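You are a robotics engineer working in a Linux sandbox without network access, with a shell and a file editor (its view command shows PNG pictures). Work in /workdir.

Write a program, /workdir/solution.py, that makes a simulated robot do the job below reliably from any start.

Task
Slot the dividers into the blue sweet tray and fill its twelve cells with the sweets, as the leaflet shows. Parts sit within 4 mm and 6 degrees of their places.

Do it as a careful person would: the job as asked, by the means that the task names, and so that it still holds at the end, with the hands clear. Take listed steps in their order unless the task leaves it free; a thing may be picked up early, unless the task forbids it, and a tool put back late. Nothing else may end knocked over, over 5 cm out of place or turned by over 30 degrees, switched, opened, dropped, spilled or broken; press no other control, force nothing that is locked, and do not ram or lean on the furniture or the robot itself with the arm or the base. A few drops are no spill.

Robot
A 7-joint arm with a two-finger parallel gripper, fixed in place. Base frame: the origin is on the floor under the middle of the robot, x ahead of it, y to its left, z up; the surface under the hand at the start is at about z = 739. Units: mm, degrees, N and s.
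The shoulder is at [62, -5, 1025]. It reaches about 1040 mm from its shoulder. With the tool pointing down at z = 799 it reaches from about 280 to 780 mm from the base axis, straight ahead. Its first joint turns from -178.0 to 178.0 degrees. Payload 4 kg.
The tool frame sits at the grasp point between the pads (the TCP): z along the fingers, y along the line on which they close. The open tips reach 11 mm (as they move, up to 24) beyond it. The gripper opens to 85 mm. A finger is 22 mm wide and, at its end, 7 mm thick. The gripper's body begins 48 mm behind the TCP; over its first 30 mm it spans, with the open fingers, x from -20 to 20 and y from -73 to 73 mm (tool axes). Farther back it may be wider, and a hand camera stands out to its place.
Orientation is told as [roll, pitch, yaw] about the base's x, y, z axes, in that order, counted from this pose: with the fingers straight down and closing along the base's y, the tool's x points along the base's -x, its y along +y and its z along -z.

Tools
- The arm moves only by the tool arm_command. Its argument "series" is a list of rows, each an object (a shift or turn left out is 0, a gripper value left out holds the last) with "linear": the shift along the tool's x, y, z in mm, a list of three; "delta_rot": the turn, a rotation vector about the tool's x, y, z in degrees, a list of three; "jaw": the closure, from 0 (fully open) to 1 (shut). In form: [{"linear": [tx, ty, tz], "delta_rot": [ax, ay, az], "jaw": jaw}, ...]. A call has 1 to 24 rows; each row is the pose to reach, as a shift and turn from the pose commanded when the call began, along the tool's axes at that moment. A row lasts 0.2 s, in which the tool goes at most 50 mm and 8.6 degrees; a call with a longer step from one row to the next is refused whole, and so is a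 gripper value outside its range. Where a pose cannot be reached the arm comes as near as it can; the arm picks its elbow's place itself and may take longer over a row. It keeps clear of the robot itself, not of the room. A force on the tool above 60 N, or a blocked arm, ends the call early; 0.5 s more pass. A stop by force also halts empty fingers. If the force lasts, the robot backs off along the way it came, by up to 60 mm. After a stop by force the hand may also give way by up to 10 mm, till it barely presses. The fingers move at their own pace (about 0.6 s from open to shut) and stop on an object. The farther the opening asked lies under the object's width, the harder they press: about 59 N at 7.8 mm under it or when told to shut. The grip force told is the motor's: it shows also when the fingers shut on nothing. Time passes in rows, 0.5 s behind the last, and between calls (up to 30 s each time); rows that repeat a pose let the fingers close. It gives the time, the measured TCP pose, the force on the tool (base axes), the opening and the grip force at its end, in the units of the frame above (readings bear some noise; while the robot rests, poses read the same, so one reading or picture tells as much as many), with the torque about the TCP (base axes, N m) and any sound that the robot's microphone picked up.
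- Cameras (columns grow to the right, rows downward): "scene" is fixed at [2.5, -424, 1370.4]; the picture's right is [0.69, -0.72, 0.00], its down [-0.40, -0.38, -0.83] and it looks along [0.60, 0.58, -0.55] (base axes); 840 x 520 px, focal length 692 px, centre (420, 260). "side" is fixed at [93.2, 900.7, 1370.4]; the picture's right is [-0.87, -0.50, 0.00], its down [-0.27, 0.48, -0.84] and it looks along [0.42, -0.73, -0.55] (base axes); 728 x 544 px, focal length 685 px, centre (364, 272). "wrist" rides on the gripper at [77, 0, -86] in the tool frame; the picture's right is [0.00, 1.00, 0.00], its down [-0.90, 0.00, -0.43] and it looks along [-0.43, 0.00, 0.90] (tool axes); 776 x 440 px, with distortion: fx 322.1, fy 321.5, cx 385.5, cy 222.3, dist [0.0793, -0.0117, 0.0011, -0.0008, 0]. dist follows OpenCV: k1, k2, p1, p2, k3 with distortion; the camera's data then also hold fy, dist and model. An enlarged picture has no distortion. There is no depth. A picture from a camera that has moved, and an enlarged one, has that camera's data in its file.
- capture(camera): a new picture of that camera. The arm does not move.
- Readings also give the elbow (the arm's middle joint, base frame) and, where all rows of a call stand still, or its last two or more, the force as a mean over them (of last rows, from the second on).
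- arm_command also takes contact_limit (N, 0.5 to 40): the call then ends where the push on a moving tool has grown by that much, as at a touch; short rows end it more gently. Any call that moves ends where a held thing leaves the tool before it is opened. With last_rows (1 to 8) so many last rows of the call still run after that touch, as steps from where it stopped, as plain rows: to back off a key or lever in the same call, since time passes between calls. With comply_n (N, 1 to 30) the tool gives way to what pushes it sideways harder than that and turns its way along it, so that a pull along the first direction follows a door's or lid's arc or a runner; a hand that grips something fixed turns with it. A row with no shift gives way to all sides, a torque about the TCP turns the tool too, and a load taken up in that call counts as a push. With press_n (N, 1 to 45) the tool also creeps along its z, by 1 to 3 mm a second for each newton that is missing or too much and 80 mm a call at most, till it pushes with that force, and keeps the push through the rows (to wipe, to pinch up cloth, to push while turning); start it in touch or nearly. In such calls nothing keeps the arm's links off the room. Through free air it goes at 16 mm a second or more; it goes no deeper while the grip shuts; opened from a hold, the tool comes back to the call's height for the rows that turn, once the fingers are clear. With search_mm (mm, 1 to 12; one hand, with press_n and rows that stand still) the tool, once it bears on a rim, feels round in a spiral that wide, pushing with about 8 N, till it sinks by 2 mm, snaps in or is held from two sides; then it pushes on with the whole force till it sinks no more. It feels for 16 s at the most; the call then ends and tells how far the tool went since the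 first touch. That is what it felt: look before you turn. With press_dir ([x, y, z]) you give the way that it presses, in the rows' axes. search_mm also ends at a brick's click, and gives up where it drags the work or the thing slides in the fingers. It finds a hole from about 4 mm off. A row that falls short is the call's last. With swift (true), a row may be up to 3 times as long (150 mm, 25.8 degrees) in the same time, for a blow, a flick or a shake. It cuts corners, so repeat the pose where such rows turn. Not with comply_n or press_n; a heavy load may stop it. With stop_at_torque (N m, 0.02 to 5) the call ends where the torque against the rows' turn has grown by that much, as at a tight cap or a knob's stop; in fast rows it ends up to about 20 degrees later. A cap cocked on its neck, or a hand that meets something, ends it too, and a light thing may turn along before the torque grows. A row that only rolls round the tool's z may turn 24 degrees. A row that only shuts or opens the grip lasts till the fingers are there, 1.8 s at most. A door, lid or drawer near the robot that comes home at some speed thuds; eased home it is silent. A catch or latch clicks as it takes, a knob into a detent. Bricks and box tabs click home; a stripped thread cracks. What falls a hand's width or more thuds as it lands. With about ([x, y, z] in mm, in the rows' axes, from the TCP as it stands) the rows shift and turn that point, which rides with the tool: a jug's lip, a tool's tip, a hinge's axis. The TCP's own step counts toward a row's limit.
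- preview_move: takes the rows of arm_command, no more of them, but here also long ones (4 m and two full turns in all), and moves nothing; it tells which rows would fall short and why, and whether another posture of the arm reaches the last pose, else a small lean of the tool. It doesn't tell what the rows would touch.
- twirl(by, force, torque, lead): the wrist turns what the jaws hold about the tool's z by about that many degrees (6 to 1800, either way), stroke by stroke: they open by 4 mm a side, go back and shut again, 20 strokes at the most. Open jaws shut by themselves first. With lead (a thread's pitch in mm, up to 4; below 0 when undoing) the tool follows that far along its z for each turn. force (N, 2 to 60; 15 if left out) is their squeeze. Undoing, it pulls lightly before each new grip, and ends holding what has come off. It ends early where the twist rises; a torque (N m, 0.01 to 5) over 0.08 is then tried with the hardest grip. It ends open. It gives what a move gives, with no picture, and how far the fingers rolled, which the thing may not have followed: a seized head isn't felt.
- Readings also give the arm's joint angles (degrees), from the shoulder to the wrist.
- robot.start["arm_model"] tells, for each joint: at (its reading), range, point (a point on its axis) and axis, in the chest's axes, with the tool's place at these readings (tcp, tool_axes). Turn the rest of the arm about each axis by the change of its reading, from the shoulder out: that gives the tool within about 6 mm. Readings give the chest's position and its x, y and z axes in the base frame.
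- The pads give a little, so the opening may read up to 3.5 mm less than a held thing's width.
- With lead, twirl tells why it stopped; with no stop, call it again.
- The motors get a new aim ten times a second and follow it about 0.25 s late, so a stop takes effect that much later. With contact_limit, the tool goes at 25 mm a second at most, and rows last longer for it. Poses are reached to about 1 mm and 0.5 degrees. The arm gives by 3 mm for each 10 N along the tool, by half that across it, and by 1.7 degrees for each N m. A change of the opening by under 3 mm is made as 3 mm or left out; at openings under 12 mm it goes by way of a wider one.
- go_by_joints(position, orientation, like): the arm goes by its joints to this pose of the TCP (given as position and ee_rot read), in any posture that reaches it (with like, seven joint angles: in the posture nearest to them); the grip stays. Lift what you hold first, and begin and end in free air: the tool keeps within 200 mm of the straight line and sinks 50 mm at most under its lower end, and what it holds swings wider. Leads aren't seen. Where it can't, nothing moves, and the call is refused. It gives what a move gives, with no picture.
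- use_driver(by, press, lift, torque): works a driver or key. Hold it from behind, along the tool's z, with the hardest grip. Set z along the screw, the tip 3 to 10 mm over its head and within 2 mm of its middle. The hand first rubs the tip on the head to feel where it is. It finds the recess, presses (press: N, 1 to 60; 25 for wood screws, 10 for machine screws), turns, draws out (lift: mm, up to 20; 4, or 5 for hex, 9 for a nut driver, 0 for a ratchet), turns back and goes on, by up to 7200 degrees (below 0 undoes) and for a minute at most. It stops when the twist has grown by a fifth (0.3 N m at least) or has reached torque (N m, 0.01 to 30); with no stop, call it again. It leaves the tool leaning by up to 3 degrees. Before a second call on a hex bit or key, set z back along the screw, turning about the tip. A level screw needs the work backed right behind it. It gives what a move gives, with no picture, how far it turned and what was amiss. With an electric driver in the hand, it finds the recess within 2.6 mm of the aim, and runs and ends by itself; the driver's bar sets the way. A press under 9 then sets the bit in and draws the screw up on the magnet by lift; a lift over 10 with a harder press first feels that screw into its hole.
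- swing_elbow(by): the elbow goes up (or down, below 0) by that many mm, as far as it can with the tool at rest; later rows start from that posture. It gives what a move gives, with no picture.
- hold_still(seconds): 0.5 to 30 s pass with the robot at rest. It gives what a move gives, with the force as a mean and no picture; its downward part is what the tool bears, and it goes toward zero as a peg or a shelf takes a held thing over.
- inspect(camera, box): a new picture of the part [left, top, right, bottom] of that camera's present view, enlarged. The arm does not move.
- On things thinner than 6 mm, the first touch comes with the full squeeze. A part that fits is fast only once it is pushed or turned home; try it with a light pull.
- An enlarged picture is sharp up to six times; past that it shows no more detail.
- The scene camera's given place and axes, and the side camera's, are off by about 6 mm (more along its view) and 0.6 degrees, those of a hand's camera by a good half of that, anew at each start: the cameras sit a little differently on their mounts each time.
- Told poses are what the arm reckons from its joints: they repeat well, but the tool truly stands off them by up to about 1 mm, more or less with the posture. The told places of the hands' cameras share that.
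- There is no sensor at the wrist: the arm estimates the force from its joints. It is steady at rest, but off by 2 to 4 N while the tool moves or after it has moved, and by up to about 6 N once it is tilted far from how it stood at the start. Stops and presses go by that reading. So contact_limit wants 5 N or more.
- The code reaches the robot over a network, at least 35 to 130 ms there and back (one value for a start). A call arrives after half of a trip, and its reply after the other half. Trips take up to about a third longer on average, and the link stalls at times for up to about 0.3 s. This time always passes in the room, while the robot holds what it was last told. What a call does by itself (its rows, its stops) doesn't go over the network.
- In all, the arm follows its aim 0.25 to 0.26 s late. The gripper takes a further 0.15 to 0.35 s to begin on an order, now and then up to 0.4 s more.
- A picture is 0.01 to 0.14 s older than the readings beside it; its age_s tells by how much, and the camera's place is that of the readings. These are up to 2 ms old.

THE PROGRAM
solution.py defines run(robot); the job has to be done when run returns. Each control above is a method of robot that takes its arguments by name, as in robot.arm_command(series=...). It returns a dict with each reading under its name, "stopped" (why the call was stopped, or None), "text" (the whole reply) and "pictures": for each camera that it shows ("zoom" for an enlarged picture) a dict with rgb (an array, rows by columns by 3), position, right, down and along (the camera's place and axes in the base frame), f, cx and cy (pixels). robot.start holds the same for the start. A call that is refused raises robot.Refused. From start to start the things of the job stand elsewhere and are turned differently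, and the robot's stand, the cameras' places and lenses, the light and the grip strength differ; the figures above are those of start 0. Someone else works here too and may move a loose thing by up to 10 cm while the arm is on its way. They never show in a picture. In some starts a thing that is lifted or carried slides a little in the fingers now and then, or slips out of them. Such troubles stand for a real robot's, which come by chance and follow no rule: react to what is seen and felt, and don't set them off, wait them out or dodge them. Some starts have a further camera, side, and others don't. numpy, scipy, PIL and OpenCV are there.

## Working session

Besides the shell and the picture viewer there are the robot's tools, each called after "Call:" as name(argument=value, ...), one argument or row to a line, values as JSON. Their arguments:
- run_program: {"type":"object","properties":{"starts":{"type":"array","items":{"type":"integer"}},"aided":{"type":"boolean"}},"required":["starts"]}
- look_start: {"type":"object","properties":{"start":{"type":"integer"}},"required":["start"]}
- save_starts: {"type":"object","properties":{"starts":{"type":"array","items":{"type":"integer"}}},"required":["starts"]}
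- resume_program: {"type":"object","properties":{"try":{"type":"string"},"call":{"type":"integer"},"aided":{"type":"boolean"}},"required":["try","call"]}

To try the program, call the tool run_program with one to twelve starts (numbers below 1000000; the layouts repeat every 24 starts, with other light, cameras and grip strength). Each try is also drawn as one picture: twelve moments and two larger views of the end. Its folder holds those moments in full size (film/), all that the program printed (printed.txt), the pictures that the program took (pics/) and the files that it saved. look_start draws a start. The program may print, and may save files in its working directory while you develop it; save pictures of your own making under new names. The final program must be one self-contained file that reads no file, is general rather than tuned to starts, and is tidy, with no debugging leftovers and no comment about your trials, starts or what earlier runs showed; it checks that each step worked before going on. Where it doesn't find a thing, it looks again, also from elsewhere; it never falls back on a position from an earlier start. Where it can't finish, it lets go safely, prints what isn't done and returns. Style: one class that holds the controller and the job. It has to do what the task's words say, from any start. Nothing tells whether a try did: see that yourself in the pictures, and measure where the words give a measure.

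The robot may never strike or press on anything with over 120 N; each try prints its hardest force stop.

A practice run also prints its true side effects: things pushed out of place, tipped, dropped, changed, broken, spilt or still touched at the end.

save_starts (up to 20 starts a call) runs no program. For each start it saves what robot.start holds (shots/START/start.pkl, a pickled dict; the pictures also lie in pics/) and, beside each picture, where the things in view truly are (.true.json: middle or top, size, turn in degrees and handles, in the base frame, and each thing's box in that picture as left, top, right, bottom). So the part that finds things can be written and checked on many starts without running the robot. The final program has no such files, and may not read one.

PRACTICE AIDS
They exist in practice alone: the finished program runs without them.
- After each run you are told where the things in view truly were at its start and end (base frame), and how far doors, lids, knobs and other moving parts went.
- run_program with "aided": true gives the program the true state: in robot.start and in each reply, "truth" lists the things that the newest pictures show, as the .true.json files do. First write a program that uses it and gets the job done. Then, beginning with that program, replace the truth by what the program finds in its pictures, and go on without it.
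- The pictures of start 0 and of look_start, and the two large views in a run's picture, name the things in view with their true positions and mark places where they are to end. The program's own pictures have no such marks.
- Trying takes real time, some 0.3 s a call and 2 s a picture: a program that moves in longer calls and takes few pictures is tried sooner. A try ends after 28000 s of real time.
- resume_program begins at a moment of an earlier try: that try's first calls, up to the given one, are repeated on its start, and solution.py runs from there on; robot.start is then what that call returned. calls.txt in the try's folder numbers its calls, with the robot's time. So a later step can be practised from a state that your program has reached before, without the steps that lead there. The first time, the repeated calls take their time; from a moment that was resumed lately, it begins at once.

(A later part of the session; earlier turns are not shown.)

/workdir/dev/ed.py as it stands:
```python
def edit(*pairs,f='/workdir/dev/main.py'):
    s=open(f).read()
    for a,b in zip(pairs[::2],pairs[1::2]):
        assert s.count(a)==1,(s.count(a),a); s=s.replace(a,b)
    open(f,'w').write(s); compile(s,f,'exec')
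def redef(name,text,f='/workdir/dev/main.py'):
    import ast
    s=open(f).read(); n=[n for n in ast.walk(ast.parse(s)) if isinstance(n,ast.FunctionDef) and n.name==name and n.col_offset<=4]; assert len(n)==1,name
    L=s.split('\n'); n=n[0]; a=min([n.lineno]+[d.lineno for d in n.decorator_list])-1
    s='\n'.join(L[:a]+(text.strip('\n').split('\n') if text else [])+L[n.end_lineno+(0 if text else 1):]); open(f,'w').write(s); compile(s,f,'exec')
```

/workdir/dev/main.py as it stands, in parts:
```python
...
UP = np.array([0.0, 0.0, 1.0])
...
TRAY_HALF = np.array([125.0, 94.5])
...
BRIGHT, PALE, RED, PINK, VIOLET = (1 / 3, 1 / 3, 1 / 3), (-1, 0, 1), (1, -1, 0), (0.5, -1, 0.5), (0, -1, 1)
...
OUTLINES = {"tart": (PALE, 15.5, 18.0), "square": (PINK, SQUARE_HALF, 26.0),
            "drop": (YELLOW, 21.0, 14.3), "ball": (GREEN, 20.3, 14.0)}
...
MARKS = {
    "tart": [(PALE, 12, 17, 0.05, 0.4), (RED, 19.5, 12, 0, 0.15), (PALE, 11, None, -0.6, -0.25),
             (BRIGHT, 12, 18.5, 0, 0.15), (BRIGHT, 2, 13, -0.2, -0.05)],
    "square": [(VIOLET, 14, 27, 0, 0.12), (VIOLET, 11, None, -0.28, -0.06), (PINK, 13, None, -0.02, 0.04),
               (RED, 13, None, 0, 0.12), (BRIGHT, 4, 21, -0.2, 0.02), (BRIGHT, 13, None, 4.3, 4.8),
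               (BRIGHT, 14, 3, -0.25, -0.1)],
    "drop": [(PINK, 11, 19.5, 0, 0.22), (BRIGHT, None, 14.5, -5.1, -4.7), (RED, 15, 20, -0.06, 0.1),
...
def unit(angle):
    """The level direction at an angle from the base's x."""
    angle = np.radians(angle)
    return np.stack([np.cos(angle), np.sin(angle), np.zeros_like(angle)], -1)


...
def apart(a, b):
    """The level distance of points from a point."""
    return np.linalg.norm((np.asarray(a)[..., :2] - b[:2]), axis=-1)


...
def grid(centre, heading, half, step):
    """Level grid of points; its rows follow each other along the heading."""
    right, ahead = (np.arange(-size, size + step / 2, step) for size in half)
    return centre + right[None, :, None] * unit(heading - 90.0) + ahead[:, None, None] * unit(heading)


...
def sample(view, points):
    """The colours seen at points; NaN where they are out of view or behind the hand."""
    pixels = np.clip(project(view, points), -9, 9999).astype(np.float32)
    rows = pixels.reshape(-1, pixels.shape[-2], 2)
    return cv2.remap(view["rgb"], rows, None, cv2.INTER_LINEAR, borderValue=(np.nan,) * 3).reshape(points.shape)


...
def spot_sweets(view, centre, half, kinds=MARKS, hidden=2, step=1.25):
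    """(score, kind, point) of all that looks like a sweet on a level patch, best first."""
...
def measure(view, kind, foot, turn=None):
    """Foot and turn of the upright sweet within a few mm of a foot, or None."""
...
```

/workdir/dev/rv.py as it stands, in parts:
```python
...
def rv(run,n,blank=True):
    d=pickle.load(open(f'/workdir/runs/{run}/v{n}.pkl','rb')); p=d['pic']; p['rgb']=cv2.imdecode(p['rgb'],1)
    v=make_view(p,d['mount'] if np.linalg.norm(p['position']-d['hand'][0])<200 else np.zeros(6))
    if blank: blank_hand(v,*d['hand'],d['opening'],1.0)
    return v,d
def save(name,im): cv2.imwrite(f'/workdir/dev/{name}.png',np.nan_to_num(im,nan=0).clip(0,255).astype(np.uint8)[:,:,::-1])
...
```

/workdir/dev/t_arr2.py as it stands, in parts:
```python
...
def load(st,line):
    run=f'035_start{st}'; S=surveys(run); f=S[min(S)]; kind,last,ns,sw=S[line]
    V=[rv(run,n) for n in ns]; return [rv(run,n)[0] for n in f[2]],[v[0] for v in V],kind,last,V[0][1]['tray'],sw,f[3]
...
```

```bash
cd /workdir; sed -n 316,343p dev/main.py; echo ......; sed -n 884,946p dev/main.py; echo ......; sed -n 1472,1573p dev/main.py
```

```text
            "eye": picture["position"] + axes.apply(mount[:3]),
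            "axes": (axes * Rotation.from_rotvec(mount[3:], degrees=True)).as_matrix(),
            "focal": np.array([picture["f"], picture.get("fy", picture["f"])]),
            "centre": np.array([picture["cx"], picture["cy"]]) - 0.5,
            "dist": picture.get("dist", np.zeros(5))}


def blank_hand(view, position, axes, opening, margin):
    """Blanks the parts of a wrist view that the fingers and the gripper's body hide."""
    w, tip = opening / 2, tip_reach(opening)
    parts = ([(11, w, tip), (11, w + 7, tip), (8, w + 14, tip - THIN_TIP), (11, w, tip - 38), (11, w + 14, tip - 38)],
             [(14, w, tip - 36), (14, w + 29, tip - 36), (20, w / 2 + 56, -60), (20, 8, -60), (20, w, tip - 50)],
             [(20, 0, -49), (20, 40, -49), (20, 0, -60), (20, 40, -60)])
    hidden = np.zeros(view["rgb"].shape[:2], np.uint8)
    for part in parts:
        for side in (-1, 1):
            corners = [(face * (x + margin), side * (y + dy), z + margin)
                       for x, y, z in part for face in (-1, 1) for dy in (-margin, margin)]
            pixels = project(view, position + np.array(corners) @ axes.T)
            cv2.fillConvexPoly(hidden, cv2.convexHull(pixels.round().astype(np.int32)), 1)
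    view["rgb"][hidden > 0] = np.nan


def relief(views, table, heading):
    """Points on all that stands on the table, matched between views from one height."""
    eye, step = views[0]["eye"], 1.3
    lift = eye[2] - table
    points = grid(eye - lift * UP + 40 * unit(heading), heading, (330, 330), step)
......
        (position, axes), wanted = self.hand(), tool_axes(*pose[3:])
        miss, twist = position - pose[:3], Rotation.from_matrix(axes @ wanted.T).as_rotvec()
        if self.reading["stopped"] or np.linalg.norm(miss) > 4 or np.linalg.norm(twist) > 0.04:
            self.aim, self.pose = self.hand(), pose_of(*self.hand())
            return False
        self.aim, self.pose = (pose[:3] + 0.3 * miss, Rotation.from_rotvec(0.2 * twist).as_matrix() @ wanted), pose
        return True

    def grip(self, opening):
        """Moves the jaws alone."""
        self.opening = opening = min(opening, WIDE_OPEN)
        for _ in range(2):
            self.reading = self.robot.arm_command(series=[{"jaw": 1 - opening / WIDE_OPEN}])
            if not self.reading["stopped"]:
                return
            self.arrived(self.pose)

    def rise(self, height, **options):
        """Lifts the fingertips straight up to a height over the table."""
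        corner = np.array([11, self.opening / 2 + 7, tip_reach(self.opening)])
        tips = self.pose[2] - np.abs(tool_axes(*self.pose[3:])[2]) @ corner - self.tray[2]
        return tips > height - 3 or self.move(shifted(self.pose, (height - tips) * UP), **options)

    def take_posture(self, out):
        """Brings the arm, elbow up and camera outward, to a pose well above the table."""
        pose = np.r_[SHOULDER + 430 * unit(out) + 20 * UP, out, 0, 0]
        turn = Rotation.from_matrix(tool_axes(out, 0) * [-1, 1, -1]).as_euler("xyz", degrees=True)
        try:
            self.reading = self.robot.go_by_joints(position=pose[:3].tolist(), orientation=turn.tolist(),
                                                   like=[out, 15, 0, 90, 0, 75, 0])
            self.arrived(pose)
        except self.robot.Refused:
            wrist_turn = self.reading["joint angles"][6]
            self.pose[3] = out + wrist_turn + wrap(self.pose[3] - out - wrist_turn)
            self.move(pose)

    def travel(self, goal, opening=None):
        """Moves through free air round all that is tall; False if a held thing was lost."""
        tall = self.clutter[self.clutter[:, 2] > self.tray[2] + 36]
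        widest, held = max(self.opening, opening or 0), self.held
        if abs(self.reading["joint angles"][2]) > 45 and not held:
            self.reading = self.robot.swing_elbow(by=200)
            self.arrived(self.pose)

        def room(poses):
            return min(clearance(pose, widest, tall, self.load) for pose in poses)

        for _ in range(2):
            enough = min(20, room([self.pose, goal]) - 2)
            shifts = [up * UP - back * unit(self.tray[3]) for up in (0, 50, 120) for back in (0, 60, 130)]
            routes = [[goal]] + [[into_reach(shifted(pose, shift)) for pose in (self.pose, goal)] + [goal]
                                 for shift in shifts[1:]]
            route = routes[0]
            if room(steps([self.pose, goal], 20)) < enough:
                route = max(routes, key=lambda route: min(room(steps([self.pose, *route], 20)), enough))
            if self.move(*route, opening=opening, stride=24 if held else 36):
                return True
            if held and not self.held:
                return False
            self.move(into_reach(shifted(self.pose, 120 * UP - 80 * unit(self.tray[3])), 40))
            self.take_posture(bearing(goal[:3] - SHOULDER))
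        raise RuntimeError("the arm does not get to where it has to work")

......
        if found is None:
            return None
        sweet["foot"], sweet["turn"] = found
        for score, other, point in spot_sweets(view, sweet["foot"] + 20 * UP, 100):
            if score > 0.8:
                self.note_sweet(other, point - 20 * UP)
        return sweet

    def take_sweet(self, sweet, cell):
        """Lifts a sweet off the table; False if it is not in the hand afterward."""
        kind, pose, tries = sweet["kind"], self.plan_grasp(sweet, cell), visits(self.tried, sweet["foot"])
        self.travel(shifted(pose, (40 + OVERLAP[kind] - RIM[kind]) * UP), opening=span(sweet, pose) + 10)
        if not self.move(pose, touch=6, stride=5):
            return False
        found = measure(self.look(), kind, sweet["foot"], sweet["turn"])
        if (found is None or apart(found[0], sweet["foot"]) > 4) and tries < 2:
            return False
        self.pinch(HOLD[kind] - 1.2 * min(tries - 1, 3))
        self.held, self.load = kind, foot_in_hand(kind, pose[4])
        return self.move(shifted(pose, CARRY * UP), stride=10) and self.holding()

    def pinch(self, least):
        """Closes the jaws step by step till they squeeze, or reach the least opening, and lets them come to rest."""
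        for opening in np.arange(least, max(self.opening - 3, least + 1), 3.2)[::-1]:
            self.grip(opening)
            if self.reading["grasp_force"] > 3 and self.reading["opening"] > opening + 1:
                break
        self.reading = self.robot.hold_still(seconds=2.5)

    def follow_load(self, view):
        """Follows a sweet that slides along the pads; False if it is not seen between them."""
        position, axes = self.hand()
        foot = position + axes @ self.load
        found = measure(view, self.held, foot, self.pose[3])
        if found:
            ray = found[0] + OUTLINES[self.held][2] * UP - view["eye"]
            slid = found[0] - foot
            self.load = self.load + (slid - ray * (slid @ ray) / (ray @ ray)) @ axes * [1, 0, 1]
        return found is not None

    def holding(self, view=None):
        """Whether the load is still in the hand. A tart is too soft to be felt."""
        if self.held == "divider":
            there = self.reading["opening"] > 1.2 and self.reading["grasp_force"] > 1.5
        else:
            seen = self.follow_load(view or self.look())
            there = self.reading["grasp_force"] > 1.5 or (seen and self.held == "tart")
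        if not there:
            self.held = self.load = None
        return there

    def set_down(self, sweet, lean, roll=0.0, turns=(-80, -40, 0, 40, 80), handy=(0, 720)):
        """Sets the held sweet on a free spot in easy reach, where it can be taken anew; returns the spot."""
        points, options = self.obstacles(sweet), []
        for foot in grid(self.in_tray(0, -90, 0), self.tray[3], (320, 140), 20.0).reshape(-1, 3):
            if not self.over_tray(foot, 30) and apart(foot, self.pose) < 350:
                reach = apart(foot, SHOULDER)
                cost = 0.3 * abs(reach - np.clip(reach, *handy)) + 0.04 * apart(foot, self.pose)
                poses = [pose_at(foot, bearing(foot - SHOULDER) + turn, lean, self.load, roll) for turn in turns]
                options += [(cost + strain(pose), pose) for pose in poses]
        pose = cheapest(options, lambda pose: crowding(clearance(pose, self.opening + 14, points, self.load) - 8))[1]
        foot = pose[:3] + tool_axes(*pose[3:]) @ self.load
        if self.travel(shifted(pose, CARRY * UP)):
            self.move(shifted(pose, UP), touch=6, stride=5)
        self.release(self.opening + 14, abs(roll))
        return foot

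    def release(self, opening, draw_back=0.0):
        """Opens the jaws and lifts the hand clear."""
        self.held = self.load = None
        self.grip(opening)
        if draw_back:
            self.move(shifted(self.pose, -draw_back * self.aim[1][:, 2]), stride=8)
        self.rise(50, stride=10)

    def carry_to(self, kind, cell, lean):
        """Brings the held sweet over its cell, with the camera inside the rim; False if it was lost."""
        turn = self.plan_placing(kind, cell, lean, self.pose[3])[1]
        pose = pose_at(self.place_of(cell, CARRY), self.tray[3] + turn, lean, self.load)
        right, ahead, _ = self.tray_coordinates(pose[:3] + tool_axes(*pose[3:]) @ CAMERA)
        inside = np.clip([right, ahead], 20 - TRAY_HALF, TRAY_HALF - 20)
        return self.travel(into_reach(shifted(pose, self.in_tray(*inside, 0) - self.in_tray(right, ahead, 0)), -5))

    def put_sweet(self, kind, cell):
        """Lets the held sweet down into its cell; False if it was lost or the way down is blocked."""
        lean = self.pose[4]
        for again in (False, True):
            if not self.carry_to(kind, cell, lean):
                return False
            view = self.look()
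            if not self.holding(view):
                return False
            if again or self.track_tray(view):
                break
        turn = 45 * round((self.pose[3] - self.tray[3]) / 45)
        pose = self.cell_pose(cell, turn, lean, self.load)
        if not self.move(np.r_[pose[:2], self.pose[2] - 4, pose[3:]], stride=12):
            return False
        for _ in range(2):
            self.move(pose, touch=6, stride=5)
            if not self.held or self.hand()[0][2] > pose[2] + 4:
                return False
```

```bash
cd /workdir/dev; cat t_pk.py; echo ------; cat t_pk2.py; echo ------; cat t_pk3.py; echo -----; cat rv.py; echo ----; cat ed.py; echo ----; cat sdrop.py; echo ----; cat whole.py; echo; ls ../ ; ls ../tries 2>/dev/null | tail -5
```

```text
from rv import *
import re
rows=[]
for d in sorted(sum([glob.glob(f'/workdir/runs/{r}_start*') for r in sys.argv[1:]],[])):
    run=d.split('/')[-1]; L=open(d+'/log.txt').read().split('\n'); ns=[]; want=False
    for l in L:
        if re.search(r'> (choose_sweet square|settle square|check_cells|find_body square)',l): want=l.split()[1]
        elif want and 'capture wrist' in l: ns.append((int(re.search(r'#(\d+)',l).group(1)),want)); want=False
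    for n,why in ns:
        v,D=rv(run,n)
        for t in D['truth'] or []:
            if 'square' not in t['name']: continue
            top=np.r_[t['centre'][:2],t['foot_top_z'][1]-1]
            if apart(top,v['eye'])>110 or 10<t['tilt']%90<80: continue
            rgb=sample(v,top+unit(np.arange(0,360,22.5))[:,None]*np.array([9,10,11,12.])[:,None]).mean(1)
            if np.isnan(rgb).any(): continue
            rows.append((run,n,why,t['tilt'],rgb))
pickle.dump(rows,open('/workdir/data/pk.pkl','wb'))
------
from rv import *
rows=pickle.load(open('/workdir/data/pk.pkl','rb'))
for run in sorted({r[0] for r in rows}):
    f=lambda r:np.sort(np.log(r[4]+8)@np.float32(PINK))[1:6].mean()
    up=[f(r) for r in rows if r[0]==run and r[3]<10]; o=[(int(r[3]),round(float(f(r)),2)) for r in rows if r[0]==run and r[3]>10]
    if up: print(run[:4]+run[9:],np.percentile(up,[0,50,100]).round(2),sorted(set(o))[-4:],end=' | ')
------
from rv import *
rows=pickle.load(open('/workdir/data/pk.pkl','rb'))
f=lambda r:np.sort(np.log(r[4]+8)@np.float32(PINK))[1:6].mean()
up=sorted([r for r in rows if r[3]<10],key=f)[:24:2]; o=sorted([r for r in rows if r[3]>10],key=lambda r:-f(r))[:12]
ims=[]
for r in up+o:
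    v,D=rv(r[0],r[1])
    for t in D['truth']:
        if 'square' not in t['name']: continue
        top=np.r_[t['centre'][:2],t['foot_top_z'][1]-1]
        if np.allclose(sample(v,top+unit(np.arange(0,360,22.5))[:,None]*np.array([9,10,11,12.])[:,None]).mean(1),r[4]): break
    im=np.nan_to_num(sample(v,grid(top,0.,(32.5,32.5),.4))).astype(np.uint8).copy()
    cv2.putText(im,f'{r[0][-3:]} {r[1]} t{r[3]:.0f} {f(r):.2f}',(2,12),0,0.42,(0,0,0)); cv2.putText(im,str(np.median(r[4],0).astype(int)),(2,158),0,0.42,(0,0,0)); ims.append(im)
ims+=[ims[0]*0]*(-len(ims)%8); save('a',np.vstack([np.hstack(ims[i:i+8]) for i in range(0,len(ims),8)]))
-----
import sys,pickle,glob,time; sys.path.insert(0,'/workdir/dev')
from main import *
np.set_printoptions(precision=2,suppress=True,linewidth=200)
def rv(run,n,blank=True):
    d=pickle.load(open(f'/workdir/runs/{run}/v{n}.pkl','rb')); p=d['pic']; p['rgb']=cv2.imdecode(p['rgb'],1)
    v=make_view(p,d['mount'] if np.linalg.norm(p['position']-d['hand'][0])<200 else np.zeros(6))
    if blank: blank_hand(v,*d['hand'],d['opening'],1.0)
    return v,d
def save(name,im): cv2.imwrite(f'/workdir/dev/{name}.png',np.nan_to_num(im,nan=0).clip(0,255).astype(np.uint8)[:,:,::-1])
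def show(items,cols=2,w=776):
    ims=[]
    for run,n in items:
        im=rv(run,n,False)[1]['pic']['rgb']; im=cv2.resize(im,(w,w*440//776),interpolation=cv2.INTER_AREA); cv2.putText(im,f'{run} {n}',(2,12),0,0.45,(255,255,0)); ims.append(im)
    ims+=[ims[0]*0]*(-len(ims)%cols); save('a',np.vstack([np.hstack(ims[i:i+cols]) for i in range(0,len(ims),cols)]))
if __name__=='__main__':
    show([(sys.argv[1],int(n)) for n in sys.argv[4:]],int(sys.argv[2]),int(sys.argv[3]))
----
def edit(*pairs,f='/workdir/dev/main.py'):
    s=open(f).read()
    for a,b in zip(pairs[::2],pairs[1::2]):
        assert s.count(a)==1,(s.count(a),a); s=s.replace(a,b)
    open(f,'w').write(s); compile(s,f,'exec')
def redef(name,text,f='/workdir/dev/main.py'):
    import ast
    s=open(f).read(); n=[n for n in ast.walk(ast.parse(s)) if isinstance(n,ast.FunctionDef) and n.name==name and n.col_offset<=4]; assert len(n)==1,name
    L=s.split('\n'); n=n[0]; a=min([n.lineno]+[d.lineno for d in n.decorator_list])-1
    s='\n'.join(L[:a]+(text.strip('\n').split('\n') if text else [])+L[n.end_lineno+(0 if text else 1):]); open(f,'w').write(s); compile(s,f,'exec')
----
import sys; sys.path.insert(0,'/workdir/dev')
import numpy as np
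CHANCE={'tart':0.4,'square':0.4,'drop':0.6,'ball':0.6}
def rig(j,rng):
    from dbg import say
    st={'d':None}; real=j.robot.r.arm_command
    class R:
        def __getattr__(s,n): return getattr(base,n)
        def arm_command(s,series,**k):
            if st['d'] is not None and j.held:
                ds=[np.linalg.norm((j.aim[1]@r.get('linear',[0,0,0]))[:2]) for r in series]
                if ds[-1]>25:
                    i=min(int(np.searchsorted(ds,st['d'])),len(series)-2); st['d']=None
                    rows=[dict(r) for r in series[:i+3]]
                    for r in rows[i:]: r['jaw']=1-(j.opening+14)/85
                    say('DROP',ds[i],'of',ds[-1]); real(series=rows); r=real(series=[{'jaw':1-j.opening/85}]); r['stopped']='the held thing left the tool'; return r
            return real(series=series,**k)
    base=j.robot.r; j.robot.r=R(); return st
def body(j):
    rng=np.random.default_rng(); st=rig(j,rng); bring=j.bring_sweet; seen=set()
    def f(kind,cell):
        st['d']=rng.uniform(20,120) if cell not in seen and rng.random()<CHANCE[kind] else None; seen.add(cell)
        r=bring(kind,cell); st['d']=None; return r
    j.bring_sweet=f; j.run()
def run(robot):
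    import dbg; dbg.go(robot,body,True)
----
import sys; sys.path.insert(0,'/workdir/dev')
def run(robot):
    import dbg; dbg.go(robot,None,True)

data
dev
pics
runs
shots
solution.py
start0
```

```bash
cd /workdir/dev; export OMP_NUM_THREADS=1; cat > t_pk4.py <<'E'
from rv import *
rows=pickle.load(open('/workdir/data/pk.pkl','rb'))
out=[]
for run,n in sorted({(r[0],r[1]) for r in rows}):
    v,D=rv(run,n)
    for t in D['truth'] or []:
        if 'square' not in t['name']: continue
        top=np.r_[t['centre'][:2],t['foot_top_z'][1]-1]
        if apart(top,v['eye'])>110 or 10<t['tilt']%90<80: continue
        foot=np.r_[t['centre'][:2],t['foot_top_z'][0]]
        if np.isnan(sample(v,top+12*unit(np.arange(0,360,22.5)))).any(): continue
        out.append((run,n,t['tilt'],foot,t))
pickle.dump(out,open('/workdir/data/pk4.pkl','wb'))
print(len(out),np.bincount(np.round(np.array([o[2] for o in out])/90).astype(int)),len({o[0] for o in out}),out[0],D.keys())
E
time python3 t_pk4.py; python3 t_pk3.py
```

```text
626 [599  23   4] 35 ('034_start214', 348, 0, array([549., 610., 743.]), {'name': 'pink coconut square', 'centre': [549.0, 610.0, 756.0], 'size': [35.0, 35.0, 28.0], 'yaw': 154.0, 'tilt': 0, 'foot_top_z': [743.0, 770.0]}) dict_keys(['pic', 'hand', 'opening', 'mount', 'tray', 'load', 'truth'])
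real	0m4.843s
user	0m4.618s
sys	0m0.144s
```

View /workdir/dev/a.png

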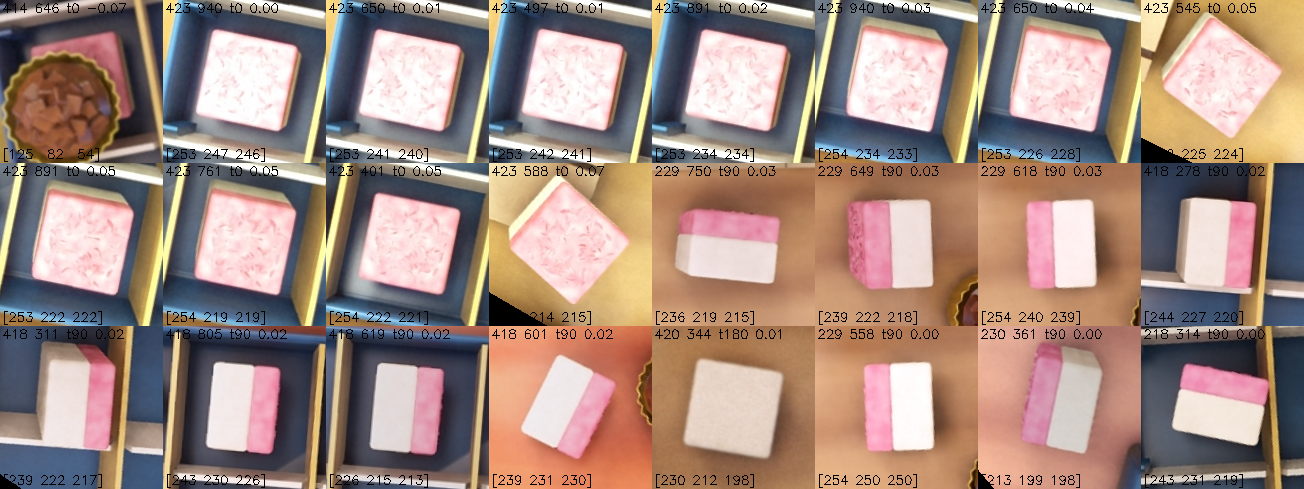

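```bash
cd /workdir/dev; export OMP_NUM_THREADS=1; cat > t_pk5.py <<'E'
from rv import *
import main,warnings; warnings.simplefilter('ignore')
rows=pickle.load(open('/workdir/data/pk4.pkl','rb'))
M=MARKS['square']
LEN=[(VIOLET, 11, None, -0.28, -0.06), (PINK, 13, None, -0.06, 0.02),(RED, 13, None, -0.08, 0.06), (BRIGHT, 4, 21, -0.2, 0.02), (BRIGHT, 13, None, 4.3, 4.8),(BRIGHT, 14, 3, -0.25, -0.1)]
def feat(v,foot,turn):
    sides=np.array([grid(foot+26*UP+12*unit(h),h,(10,4.5),0.5) for h in turn+90.*np.arange(4)])
    p=np.nanmean(np.log(sample(v,sides)+8)@np.float32(PINK),2)
    return np.nanmin(np.nanmax(p,1)),np.ptp(np.nanmean(p[:,:8],1))
res=[]
for run,n,tilt,foot,t in rows:
    v,D=rv(run,n); tr=D['tray']; c=(foot-tr[:3])@np.array([unit(tr[3]-90),unit(tr[3])]).T; it=(np.abs(c)<TRAY_HALF).all()
    if foot[2]-tr[2]>10: continue
    f=np.r_[foot[:2],tr[2]+3.5*it]; r=[run,n,tilt,it]
    for marks in (M[1:] if it else M, LEN if it else M[:1]+LEN):
        s=spot_sweets(v,f+20*UP,15,{'square':marks},4,1.0); m=measure(v,'square',s[0][2]-20*UP) if s else None
        r+=[s[0][0] if s else 0, apart(m[0],foot) if m else -1,*(feat(v,*m) if m else (np.nan,np.nan))]
    res.append(r)
A=np.array([r[2:] for r in res],float)
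for name,k in (('up table',(A[:,0]<10)&(A[:,1]==0)),('up cell',(A[:,0]<10)&(A[:,1]==1))):
    for o in (2,6): print(name,k.sum(),'score',np.percentile(A[k,o],[0,1,5,50]),'lost',(A[k,o+1]<0).sum(),'err',A[k,o+1].max().round(1),'edge',np.nanpercentile(A[k,o+2],[0,1,5,50]),'spread',np.nanpercentile(A[k,o+3],[50,95,99,100]))
for r in res:
    if r[2]>10 or r[5]<0 or r[9]<0: print(r[0],r[1],np.array(r[2:],float))
E
time python3 t_pk5.py
```

```text
up table 205 score [0.37 0.54 1.18 1.35] lost 0 err 1.9 edge [0.01 0.06 0.12 0.25] spread [0.03 0.06 0.06 0.07]
up table 205 score [0.37 1.07 1.18 1.35] lost 0 err 1.9 edge [0.01 0.06 0.12 0.25] spread [0.03 0.06 0.06 0.07]
up cell 387 score [0.   0.   1.08 1.18] lost 6 err 3.8 edge [0.02 0.03 0.14 0.25] spread [0.03 0.06 0.07 0.08]
up cell 387 score [0.   0.19 1.13 1.18] lost 4 err 14.0 edge [0.02 0.03 0.1  0.25] spread [0.03 0.06 0.07 0.19]
034_start216 388 [90.  1.  0. -1. nan nan  0. -1. nan nan]
034_start217 365 [90.   1.   0.  -1.   nan  nan  0.7 -1.   nan  nan]
034_start218 314 [90.    1.    0.44 -1.     nan   nan  0.46 -1.     nan   nan]
037_start229 558 [90.    0.    0.35  2.19  0.03  0.24  0.87 -1.     nan   nan]
037_start229 618 [90.    0.    0.68 -1.     nan   nan  1.01 -1.     nan   nan]
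037_start229 649 [90.    0.    0.81  1.96  0.03  0.28  1.22  1.92  0.03  0.28]
037_start229 750 [90.    0.    0.72 -1.     nan   nan  0.73 -1.     nan   nan]
037_start229 771 [90.    0.    0.29 -1.     nan   nan  0.66 -1.     nan   nan]
037_start230 361 [90.    0.    0.36  3.    0.01  0.29  0.75  3.01  0.01  0.29]
037_start231 617 [180.   0.   0.  -1.  nan  nan   0.  -1.  nan  nan]
037_start231 635 [180.     0.     0.    -1.      nan    nan   0.7    0.64  -0.     0.  ]
037_start231 655 [90.    0.    0.   -1.     nan   nan  0.34  2.42 -0.03  0.18]
037_start232 686 [90.    1.    0.   -1.     nan   nan  0.54  3.25 -0.02  0.29]
037_start232 713 [90.    1.    0.   -1.     nan   nan  0.44  4.45 -0.02  0.36]
037_start232 730 [90.    0.    0.41 -1.     nan   nan  0.51 -1.     nan   nan]
037_start232 750 [90.    0.    0.39  4.25 -0.02  0.31  0.46  4.2  -0.02  0.31]
037_start232 771 [90.    0.    0.44  4.33 -0.02  0.34  0.93  4.32 -0.02  0.34]
037_start233 862 [ 0.  1.  0. -1. nan nan  0. -1. nan nan]
037_start233 935 [ 0.  1.  0. -1. nan nan  0. -1. nan nan]
037_start233 987 [ 0.  1.  0. -1. nan nan  0. -1. nan nan]
037_start233 1039 [ 0.    1.    0.   -1.     nan   nan  0.23 13.83  0.09  0.19]
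037_start233 1091 [ 0.    1.    0.   -1.     nan   nan  0.25 13.96  0.09  0.19]
041_start414 646 [ 0.  1.  0. -1. nan nan  0. -1. nan nan]
041_start418 278 [90.    1.    0.45 -1.     nan   nan  0.48 13.44  0.03  0.04]
041_start418 311 [90.    1.    0.54  4.5   0.05  0.24  0.59  4.45  0.05  0.24]
041_start418 601 [90.    0.    0.41  4.23  0.05  0.17  0.79  1.92  0.03  0.26]
041_start418 619 [90.    1.    0.42  2.54  0.02  0.26  0.72  2.15  0.03  0.25]
041_start418 805 [90.    1.    0.43  2.11  0.02  0.28  0.71  2.18  0.02  0.28]
041_start420 344 [180.     0.     0.71   0.32   0.01   0.     1.08   0.32   0.01   0.  ]
041_start420 364 [180.     1.     0.24   0.67  -0.01   0.     0.7    0.67  -0.01   0.  ]
041_start423 525 [90.    0.    0.   -1.     nan   nan  0.77  3.    0.    0.09]
real	0m44.822s
user	0m44.568s
sys	0m0.195s
```

```bash
cd /workdir/dev; export OMP_NUM_THREADS=1; cat > t_pk6.py <<'E'
from rv import *
import main,warnings; warnings.simplefilter('ignore')
rows=pickle.load(open('/workdir/data/pk4.pkl','rb'))
M=MARKS['square']
LEN=[(VIOLET, 11, None, -0.28, -0.06), (PINK, 13, None, -0.04, 0.03),(RED, 13, None, -0.05, 0.1), (BRIGHT, 4, 21, -0.2, 0.02), (BRIGHT, 13, None, 4.3, 4.8),(BRIGHT, 14, 3, -0.25, -0.1)]
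res=[]
for run,n,tilt,foot,t in rows:
    v,D=rv(run,n); tr=D['tray']; c=(foot-tr[:3])@np.array([unit(tr[3]-90),unit(tr[3])]).T; it=(np.abs(c)<TRAY_HALF).all()
    if foot[2]-tr[2]>10: continue
    f=np.r_[foot[:2],tr[2]+3.5*it]
    s=spot_sweets(v,f+20*UP,15,{'square':LEN if it else M[:1]+LEN},4,1.0); m=measure(v,'square',s[0][2]-20*UP) if s else None
    if m: res.append((run,n,tilt,it,s[0][0],apart(m[0],foot),sample(v,grid(m[0]+26*UP,m[1],(20,20),0.5))))
pickle.dump(res,open('/workdir/data/pk6.pkl','wb'))
E
python3 t_pk6.py; cat > t_pk7.py <<'E'
from rv import *
import warnings; warnings.simplefilter('ignore')
res=pickle.load(open('/workdir/data/pk6.pkl','rb'))
up=np.array([r[2]<10 and r[5]<5 for r in res]); 
def quads(im,h): 
    k=int((20-h)*2); im=im[k:81-k,k:81-k]; m=len(im)//2
    return [im[:m,:m],im[:m,m:],im[m:,:m],im[m:,m:]]
def halves(im,h,inner=4):
    k=int((20-h)*2); im=im[k:81-k,k:81-k]; m=len(im)//2-2*inner
    return [np.rot90(im,q)[:m,8:-8] for q in range(4)]
for name,parts in (('quad',quads),('half',halves)):
  for h in (14,15.5,16.5):
    for pc in (50,90,97):
        f=np.array([[np.nanpercentile(np.log(q+8)@np.float32(PINK),pc) for q in parts(r[6],h)] for r in res])
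        a,b=np.nanmin(f,1),np.nanmin(f,1)/np.nanmax(f,1)
        print(name,h,pc,'up',np.sort(a[up])[[0,1,3,6,12]].round(3).tolist(),'other',np.sort(a[~up])[::-1][:4].round(3).tolist(),'ratio up',np.sort(b[up])[[0,1,3,6,12]],'other',np.sort(b[~up])[::-1][:6])
print(np.sort([r[4] for r,u in zip(res,up) if u])[:12])
E
python3 t_pk7.py | sed 's/\(\.[0-9][0-9][0-9]\)[0-9]*/\1/g'
```

```text
quad 14 50 up [0.002, 0.002, 0.006, 0.013, 0.039] other [0.026, 0.017, 0.017, 0.017] ratio up [0.2  0.2  0.23 0.33 0.62] other [1.28 0.91 0.09 0.08 0.07 0.07]
quad 14 90 up [0.024, 0.027, 0.037, 0.050, 0.082] other [0.029, 0.026, 0.020, 0.019] ratio up [0.55 0.61 0.63 0.66 0.71] other [1.42 0.96 0.63 0.22 0.08 0.08]
quad 14 97 up [0.041, 0.043, 0.054, 0.064, 0.104] other [0.165, 0.135, 0.082, 0.078] ratio up [0.66 0.66 0.67 0.7  0.74] other [1.83 0.92 0.76 0.48 0.45 0.4 ]
quad 15.5 50 up [0.002, 0.002, 0.008, 0.014, 0.037] other [0.026, 0.017, 0.017, 0.016] ratio up [0.24 0.29 0.32 0.4  0.59] other [1.35 0.9  0.17 0.08 0.08 0.08]
quad 15.5 90 up [0.021, 0.030, 0.043, 0.050, 0.082] other [0.029, 0.020, 0.020, 0.019] ratio up [0.63 0.64 0.67 0.7  0.74] other [2.19 0.96 0.6  0.22 0.08 0.06]
quad 15.5 97 up [0.041, 0.043, 0.057, 0.064, 0.104] other [0.162, 0.131, 0.075, 0.074] ratio up [0.65 0.68 0.69 0.73 0.75] other [0.93 0.79 0.49 0.43 0.39 0.2 ]
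quad 16.5 50 up [0.002, 0.003, 0.008, 0.016, 0.037] other [0.026, 0.017, 0.017, 0.017] ratio up [0.16 0.21 0.34 0.4  0.56] other [2998.67    1.4     0.86    0.18    0.08    0.08]
quad 16.5 90 up [0.019, 0.028, 0.046, 0.054, 0.086] other [0.028, 0.026, 0.021, 0.020] ratio up [0.51 0.59 0.64 0.67 0.71] other [0.92 0.57 0.3  0.08 0.07 0.06]
quad 16.5 97 up [0.041, 0.043, 0.061, 0.071, 0.108] other [0.123, 0.071, 0.052, 0.048] ratio up [0.56 0.65 0.66 0.67 0.71] other [0.89 0.77 0.39 0.37 0.21 0.13]
half 14 50 up [0.002, 0.003, 0.009, 0.014, 0.041] other [0.026, 0.017, 0.017, 0.016] ratio up [0.24 0.27 0.34 0.42 0.63] other [1.35 0.95 0.08 0.08 0.06 0.06]
half 14 90 up [0.024, 0.027, 0.037, 0.045, 0.076] other [0.028, 0.021, 0.019, 0.018] ratio up [0.56 0.57 0.59 0.61 0.68] other [1.55 0.95 0.64 0.07 0.07 0.05]
half 14 97 up [0.039, 0.043, 0.054, 0.059, 0.097] other [0.028, 0.024, 0.020, 0.019] ratio up [0.63 0.65 0.68 0.69 0.71] other [2.06 0.93 0.81 0.08 0.07 0.06]
half 15.5 50 up [0.002, 0.002, 0.008, 0.014, 0.037] other [0.026, 0.017, 0.017, 0.016] ratio up [0.21 0.25 0.3  0.37 0.6 ] other [1.39 0.93 0.08 0.08 0.07 0.07]
half 15.5 90 up [0.024, 0.027, 0.037, 0.046, 0.076] other [0.028, 0.026, 0.019, 0.018] ratio up [0.6  0.6  0.64 0.65 0.69] other [1.82 0.96 0.72 0.08 0.07 0.06]
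half 15.5 97 up [0.041, 0.043, 0.057, 0.067, 0.098] other [0.067, 0.028, 0.020, 0.019] ratio up [0.68 0.7  0.71 0.73 0.76] other [4.7  0.92 0.85 0.21 0.17 0.07]
half 16.5 50 up [0.001, 0.002, 0.008, 0.014, 0.037] other [0.026, 0.017, 0.017, 0.016] ratio up [0.18 0.21 0.28 0.38 0.6 ] other [20.06  1.43  0.91  0.08  0.08  0.07]
half 16.5 90 up [0.024, 0.027, 0.039, 0.050, 0.076] other [0.045, 0.028, 0.020, 0.018] ratio up [0.56 0.57 0.63 0.66 0.69] other [3.95 0.94 0.69 0.14 0.09 0.07]
half 16.5 97 up [0.043, 0.045, 0.059, 0.072, 0.100] other [0.064, 0.057, 0.048, 0.028] ratio up [0.53 0.58 0.64 0.68 0.71] other [0.91 0.85 0.51 0.17 0.13 0.07]
[0.22 0.37 0.57 0.73 0.73 0.75 0.77 0.79 0.83 0.85 0.91 0.94]
```

```bash
cd /workdir/dev; export OMP_NUM_THREADS=1; cat > t_pk7.py <<'E'
from rv import *
np.set_printoptions(precision=3)
import warnings; warnings.simplefilter('ignore')
res=pickle.load(open('/workdir/data/pk6.pkl','rb'))
up=np.array([r[2]<10 and r[5]<5 for r in res]); 
def halves(im,h,inner=4):
    k=int((20-h)*2); im=im[k:81-k,k:81-k]; m=len(im)//2-2*inner
    return [np.rot90(im,q)[:m,8:-8] for q in range(4)]
for h in (13,14):
  for col in (PINK,RED):
    f=np.array([[np.nanpercentile(np.log(q+8)@np.float32(col),[3,50,97]) for q in halves(r[6],h)] for r in res],float)
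    for nm,a in (('hi',np.nanmin(f[...,2]-f[...,1],1)),('hi+',np.nanmin(f[...,2]-0.7*f[...,1],1)),('full',np.nanmin(f[...,2]-f[...,0],1))):
        print(h,col,nm,'up',np.sort(a[up])[[0,1,3,6,12,50,300]],'other',np.sort(a[~up])[::-1][:8])
    b=np.ptp(f[...,1],axis=1); print('   even up',np.sort(b[up])[::-1][[0,1,3,6,12,50]],'other',np.sort(b[~up]))
print(sum(np.isnan(r[6][12:-12,12:-12]).any() for r in res))
E
python3 t_pk7.py
```

```text
13 (0.5, -1, 0.5) hi up [0.029 0.029 0.032 0.033 0.036 0.04  0.056] other [0.008 0.008 0.007 0.007 0.006 0.006 0.006 0.005]
13 (0.5, -1, 0.5) hi+ up [0.035 0.036 0.046 0.049 0.058 0.087 0.13 ] other [0.011 0.011 0.01  0.009 0.009 0.008 0.008 0.007]
13 (0.5, -1, 0.5) full up [0.042 0.044 0.054 0.057 0.061 0.072 0.101] other [0.019 0.016 0.014 0.013 0.013 0.012 0.012 0.012]
   even up [0.078 0.077 0.072 0.07  0.057 0.044] other [0.001 0.001 0.003 0.004 0.071 0.21  0.234 0.243 0.261 0.265 0.278 0.283 0.3   0.329 0.367]
13 (1, -1, 0) hi up [0.048 0.049 0.052 0.053 0.056 0.064 0.082] other [0.107 0.098 0.011 0.01  0.008 0.008 0.008 0.008]
13 (1, -1, 0) hi+ up [0.062 0.067 0.081 0.087 0.101 0.14  0.197] other [0.122 0.107 0.035 0.026 0.024 0.019 0.017 0.017]
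13 (1, -1, 0) full up [0.077 0.081 0.089 0.096 0.101 0.115 0.148] other [0.121 0.109 0.024 0.019 0.016 0.015 0.015 0.014]
   even up [0.116 0.113 0.106 0.099 0.092 0.071] other [0.    0.003 0.004 0.012 0.138 0.306 0.35  0.35  0.355 0.373 0.376 0.398 0.421 0.472 0.514]
14 (0.5, -1, 0.5) hi up [0.029 0.033 0.034 0.035 0.036 0.042 0.057] other [0.008 0.008 0.007 0.007 0.006 0.006 0.006 0.006]
14 (0.5, -1, 0.5) hi+ up [0.037 0.038 0.046 0.049 0.064 0.089 0.132] other [0.012 0.011 0.011 0.009 0.009 0.008 0.007 0.007]
14 (0.5, -1, 0.5) full up [0.043 0.046 0.057 0.06  0.063 0.075 0.106] other [0.076 0.016 0.014 0.013 0.013 0.013 0.012 0.011]
   even up [0.083 0.08  0.078 0.073 0.059 0.045] other [0.001 0.001 0.003 0.004 0.076 0.213 0.229 0.238 0.251 0.26  0.278 0.283 0.303 0.322 0.372]
14 (1, -1, 0) hi up [0.052 0.052 0.053 0.057 0.059 0.067 0.084] other [0.115 0.109 0.012 0.01  0.009 0.008 0.008 0.008]
14 (1, -1, 0) hi+ up [0.066 0.069 0.081 0.09  0.107 0.143 0.199] other [0.244 0.125 0.035 0.027 0.025 0.02  0.017 0.017]
14 (1, -1, 0) full up [0.078 0.083 0.091 0.099 0.105 0.12  0.155] other [0.247 0.127 0.026 0.02  0.017 0.016 0.016 0.015]
   even up [0.12  0.118 0.113 0.105 0.097 0.073] other [0.    0.002 0.004 0.012 0.149 0.309 0.334 0.346 0.361 0.365 0.382 0.387 0.425 0.462 0.523]
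31
```

```bash
cd /workdir/dev; export OMP_NUM_THREADS=1; python3 - <<'E'
from ed import *
edit('''    "square": [(VIOLET, 14, 27, 0, 0.12), (VIOLET, 11, None, -0.28, -0.06), (PINK, 13, None, -0.02, 0.04),
               (RED, 13, None, 0, 0.12), (BRIGHT, 4, 21, -0.2, 0.02), (BRIGHT, 13, None, 4.3, 4.8),
               (BRIGHT, 14, 3, -0.25, -0.1)],''','''    "square": [(VIOLET, 14, 27, 0, 0.12), (VIOLET, 11, None, -0.28, -0.06), (BRIGHT, 4, 21, -0.2, 0.02),
               (BRIGHT, 13, None, 4.3, 4.8), (BRIGHT, 14, 3, -0.25, -0.1),
               (PINK, 13, None, -0.02, 0.04), (RED, 13, None, 0, 0.12)],''')
redef('locate','''
def flaked(view, foot, turn):
    """Whether the flakes of the topping show along all four sides of a square's upper face."""
    for heading in turn + 90.0 * np.arange(4):
        patch = grid(foot + OUTLINES["square"][2] * UP + 8.5 * unit(heading), heading, (9, 4.5), 0.5)
        pink = np.log(sample(view, patch) + 8) @ np.float32(PINK)
        pink = pink[~np.isnan(pink)]
        if len(pink) > 200 and np.percentile(pink, 97) - 0.7 * np.median(pink) < 0.02:
            return False
    return True


def locate(view, kind, foot, on_table=True):
    """Foot and turn of the upright sweet within 15 mm of a foot, or None."""
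    # From close by, bright light can wash out a square's pink, and in a cell it has no table round it.
    marks = MARKS[kind][(0 if on_table else 1):-2] if kind == "square" else MARKS[kind]
    spots = spot_sweets(view, foot + 20 * UP, 15, {kind: marks}, 4, 1.0)
    found = measure(view, kind, spots[0][2] - 20 * UP) if spots else None
    return None if found and kind == "square" and not flaked(view, *found) else found
''')
E
cat > t_pk8.py <<'E'
from rv import *
rows=pickle.load(open('/workdir/data/pk4.pkl','rb')); rng=np.random.default_rng(0); ok=0
for run,n,tilt,foot,t in rows:
    v,D=rv(run,n); tr=D['tray']; c=(foot-tr[:3])@np.array([unit(tr[3]-90),unit(tr[3])]).T; it=(np.abs(c)<TRAY_HALF).all()
    if foot[2]-tr[2]>10: continue
    m=locate(v,'square',np.r_[foot[:2]+rng.uniform(-5,5,2),tr[2]+3.5*it],not it)
    if bool(m)!=(tilt<10) or (m and apart(m[0],foot)>2.5): print(run,n,tilt,it,m and apart(m[0],foot))
    else: ok+=1
print(ok)
E
python3 t_pk8.py
```

```text
037_start227 479 0 True 3.285605389124365
037_start227 494 0 True 3.0262493154676022
037_start227 557 0 True 3.32529637405964
037_start227 620 0 True 3.471968893189795
037_start227 687 0 True 3.3131838254043533
037_start227 754 0 True 3.2838022366157347
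037_start230 494 0 True 3.317890304488793
037_start231 761 0 True 2.7701725610241357
037_start233 862 0 True None
037_start233 935 0 True 13.87229060455044
037_start233 1039 0 True 13.829770068676593
037_start233 1091 0 True 13.972947332831664
039_start245 393 0 True 2.5526411562605094
041_start412 573 0 True 3.7692337418342747
041_start414 646 0 True None
041_start414 779 0 True 2.803082996077522
041_start414 783 0 True 3.138374574131401
600
```

```bash
cd /workdir/dev; export OMP_NUM_THREADS=1; cat > t_pk9.py <<'E'
from rv import *
rows=pickle.load(open('/workdir/data/pk4.pkl','rb')); ims=[]
W={('037_start227',479),('037_start227',754),('037_start230',494),('037_start231',761),('037_start233',935),('039_start245',393),('041_start412',573),('041_start414',783)}
for run,n,tilt,foot,t in rows:
    if (run,n) not in W: continue
    v,D=rv(run,n); tr=D['tray']
    m=locate(v,'square',np.r_[foot[:2],tr[2]+3.5],False)
    if m and apart(m[0],foot)>2.4:
        im=np.nan_to_num(sample(v,grid(m[0]+26*UP,0.,(40,40),.4))).astype(np.uint8).copy(); ims.append(im)
        tt=[x for x in D['truth'] if 'tray' in x['name'] and 'blue' in x['name']]
        print(run,n,m[0]-foot,t,tt and np.array(tt[0]['centre'][:2])-tr[:2], v['eye']-foot)
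save('a',np.hstack(ims))
E
python3 t_pk9.py
```

```text
037_start227 479 [ 3.03  0.96 -0.85] {'name': 'pink coconut square', 'centre': [525.0, 496.0, 764.0], 'size': [35.0, 35.0, 28.0], 'yaw': 40.0, 'tilt': 0, 'foot_top_z': [750.0, 777.0]} [-0.21  0.69] [-85.62   7.81 200.6 ]
037_start227 754 [ 3.38  1.54 -0.85] {'name': 'pink coconut square', 'centre': [525.0, 496.0, 764.0], 'size': [35.0, 35.0, 28.0], 'yaw': 40.0, 'tilt': 0, 'foot_top_z': [750.0, 777.0]} [-0.17  0.86] [-66.62 -16.29 201.3 ]
037_start230 494 [ 3.42  0.55 -1.32] {'name': 'pink coconut square', 'centre': [652.0, 306.0, 748.0], 'size': [35.0, 35.0, 28.0], 'yaw': -164.0, 'tilt': 0, 'foot_top_z': [734.0, 762.0]} [0.26 0.17] [-74.65  40.37 205.71]
037_start233 935 [  3.4  -13.45  -1.26] {'name': 'pink coconut square', 'centre': [588.0, 477.0, 767.0], 'size': [35.0, 35.0, 28.0], 'yaw': -167.0, 'tilt': 0, 'foot_top_z': [753.0, 780.0]} [ 0.15 -0.82] [  7.26 -29.32 204.07]
039_start245 393 [ 0.16  2.52 -0.42] {'name': 'pink coconut square', 'centre': [664.0, 215.0, 756.0], 'size': [35.0, 35.0, 28.0], 'yaw': -86.0, 'tilt': 0, 'foot_top_z': [742.0, 770.0]} [ 0.25 -0.22] [ -1.03 -29.9  200.91]
041_start412 573 [ 2.92  1.47 -1.3 ] {'name': 'pink coconut square', 'centre': [698.0, 346.0, 752.0], 'size': [35.0, 35.0, 28.0], 'yaw': -63.0, 'tilt': 0, 'foot_top_z': [738.0, 765.0]} [0.56 0.16] [-69.7   -0.81 205.3 ]
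041_start414 783 [ 2.62  0.11 -0.39] {'name': 'pink coconut square', 'centre': [756.0, 45.0, 751.0], 'size': [35.0, 35.0, 28.0], 'yaw': 169.0, 'tilt': 0, 'foot_top_z': [737.0, 765.0]} [ 0.1 -0.4] [-54.82  40.06 202.53]
```

View /workdir/dev/a.png

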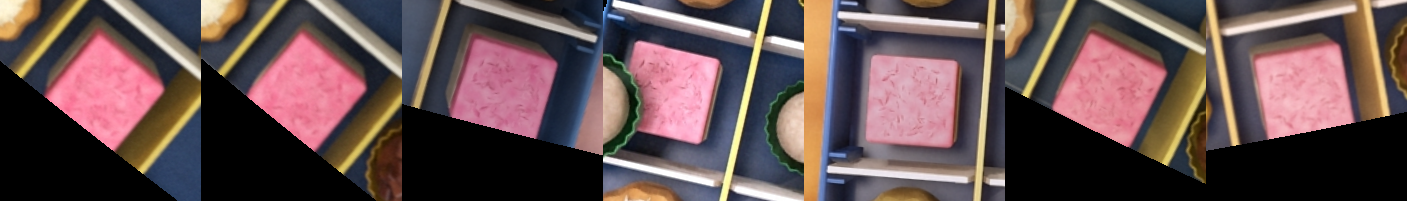

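```bash
cd /workdir/dev; export OMP_NUM_THREADS=1; cat > t_pk10.py <<'E'
from rv import *
rows=pickle.load(open('/workdir/data/pk4.pkl','rb')); ims=[]
for run,n,tilt,foot,t in rows:
    if (run,n) not in {('039_start245',393),('037_start233',935)}: continue
    v,D=rv(run,n); tr=D['tray']; f=np.r_[foot[:2],tr[2]+3.5]
    for marks in (MARKS['square'][1:-2],MARKS['square'][1:]):
        s=spot_sweets(v,f+20*UP,15,{'square':marks},4,1.0)
        if s:
            m=measure(v,'square',s[0][2]-20*UP); m2=m and measure(v,'square',*m)
            print(run,s[0][0],s[0][2]-foot,m and m[0]-foot,m2 and m2[0]-foot)
E=[]
for run,n,tilt,foot,t in rows:
    v,D=rv(run,n); tr=D['tray']; c=(foot-tr[:3])@np.array([unit(tr[3]-90),unit(tr[3])]).T; it=(np.abs(c)<TRAY_HALF).all()
    if foot[2]-tr[2]>10 or tilt>10 or apart(foot,v['eye'])>60: continue
    f=np.r_[foot[:2],tr[2]+3.5*it]; e=[it]
    for marks in (MARKS['square'][int(it):-2],MARKS['square'][int(it):],MARKS['square'][int(it):-2]+[(PINK, 13, None, -0.04, 0.04), (RED, 13, None, -0.06, 0.12)]):
        s=spot_sweets(v,f+20*UP,15,{'square':marks},4,1.0); m=s and measure(v,'square',s[0][2]-20*UP)
        e+=[apart(s[0][2],foot) if s else np.nan,apart(m[0],foot) if m else np.nan]
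    E.append(e)
E=np.array(E,float)
for it in (0,1): print(np.nanpercentile(E[E[:,0]==it][:,1:],[50,90,99,100],axis=0),np.isnan(E[E[:,0]==it]).sum(0))
E
python3 t_pk10.py
```

```text
037_start233 0.6180782318115234 [  6.   -15.    18.74] [  3.4  -13.45  -1.26] [  3.4  -13.55  -1.26]
037_start233 1.193300485610962 [ 1.   -2.   18.74] [ 0.65  0.16 -1.26] [ 0.65  0.16 -1.26]
037_start233 1.193300485610962 [ 1.   -2.   18.74] [ 0.65  0.16 -1.26] [ 0.65  0.16 -1.26]
039_start245 1.1693474054336548 [ 1.    1.   19.58] [ 0.16  2.52 -0.42] [ 0.15  2.57 -0.42]
039_start245 1.1693474054336548 [ 1.    1.   19.58] [ 0.16  2.52 -0.42] [ 0.15  2.57 -0.42]
039_start245 1.169678807258606 [ 0.    0.   19.58] [ 0.05 -0.81 -0.42] [ 0.05 -0.81 -0.42]
039_start245 1.169678807258606 [ 0.    0.   19.58] [ 0.05 -0.81 -0.42] [ 0.05 -0.81 -0.42]
[[2.   0.63 2.   0.63 2.   0.63]
 [4.   1.19 4.   1.19 4.   1.19]
 [5.   1.59 5.01 1.59 5.01 1.59]
 [5.1  1.91 5.39 1.91 5.39 1.91]] [0 0 0 0 0 0 0]
[[ 2.24  0.8   2.24  0.8   2.24  0.8 ]
 [ 4.    1.28  4.    1.23  4.    1.23]
 [15.81 13.86  5.    2.12  5.    2.12]
 [16.55 13.97  5.39  2.53  5.39  2.53]] [0 2 2 6 6 6 6]
```

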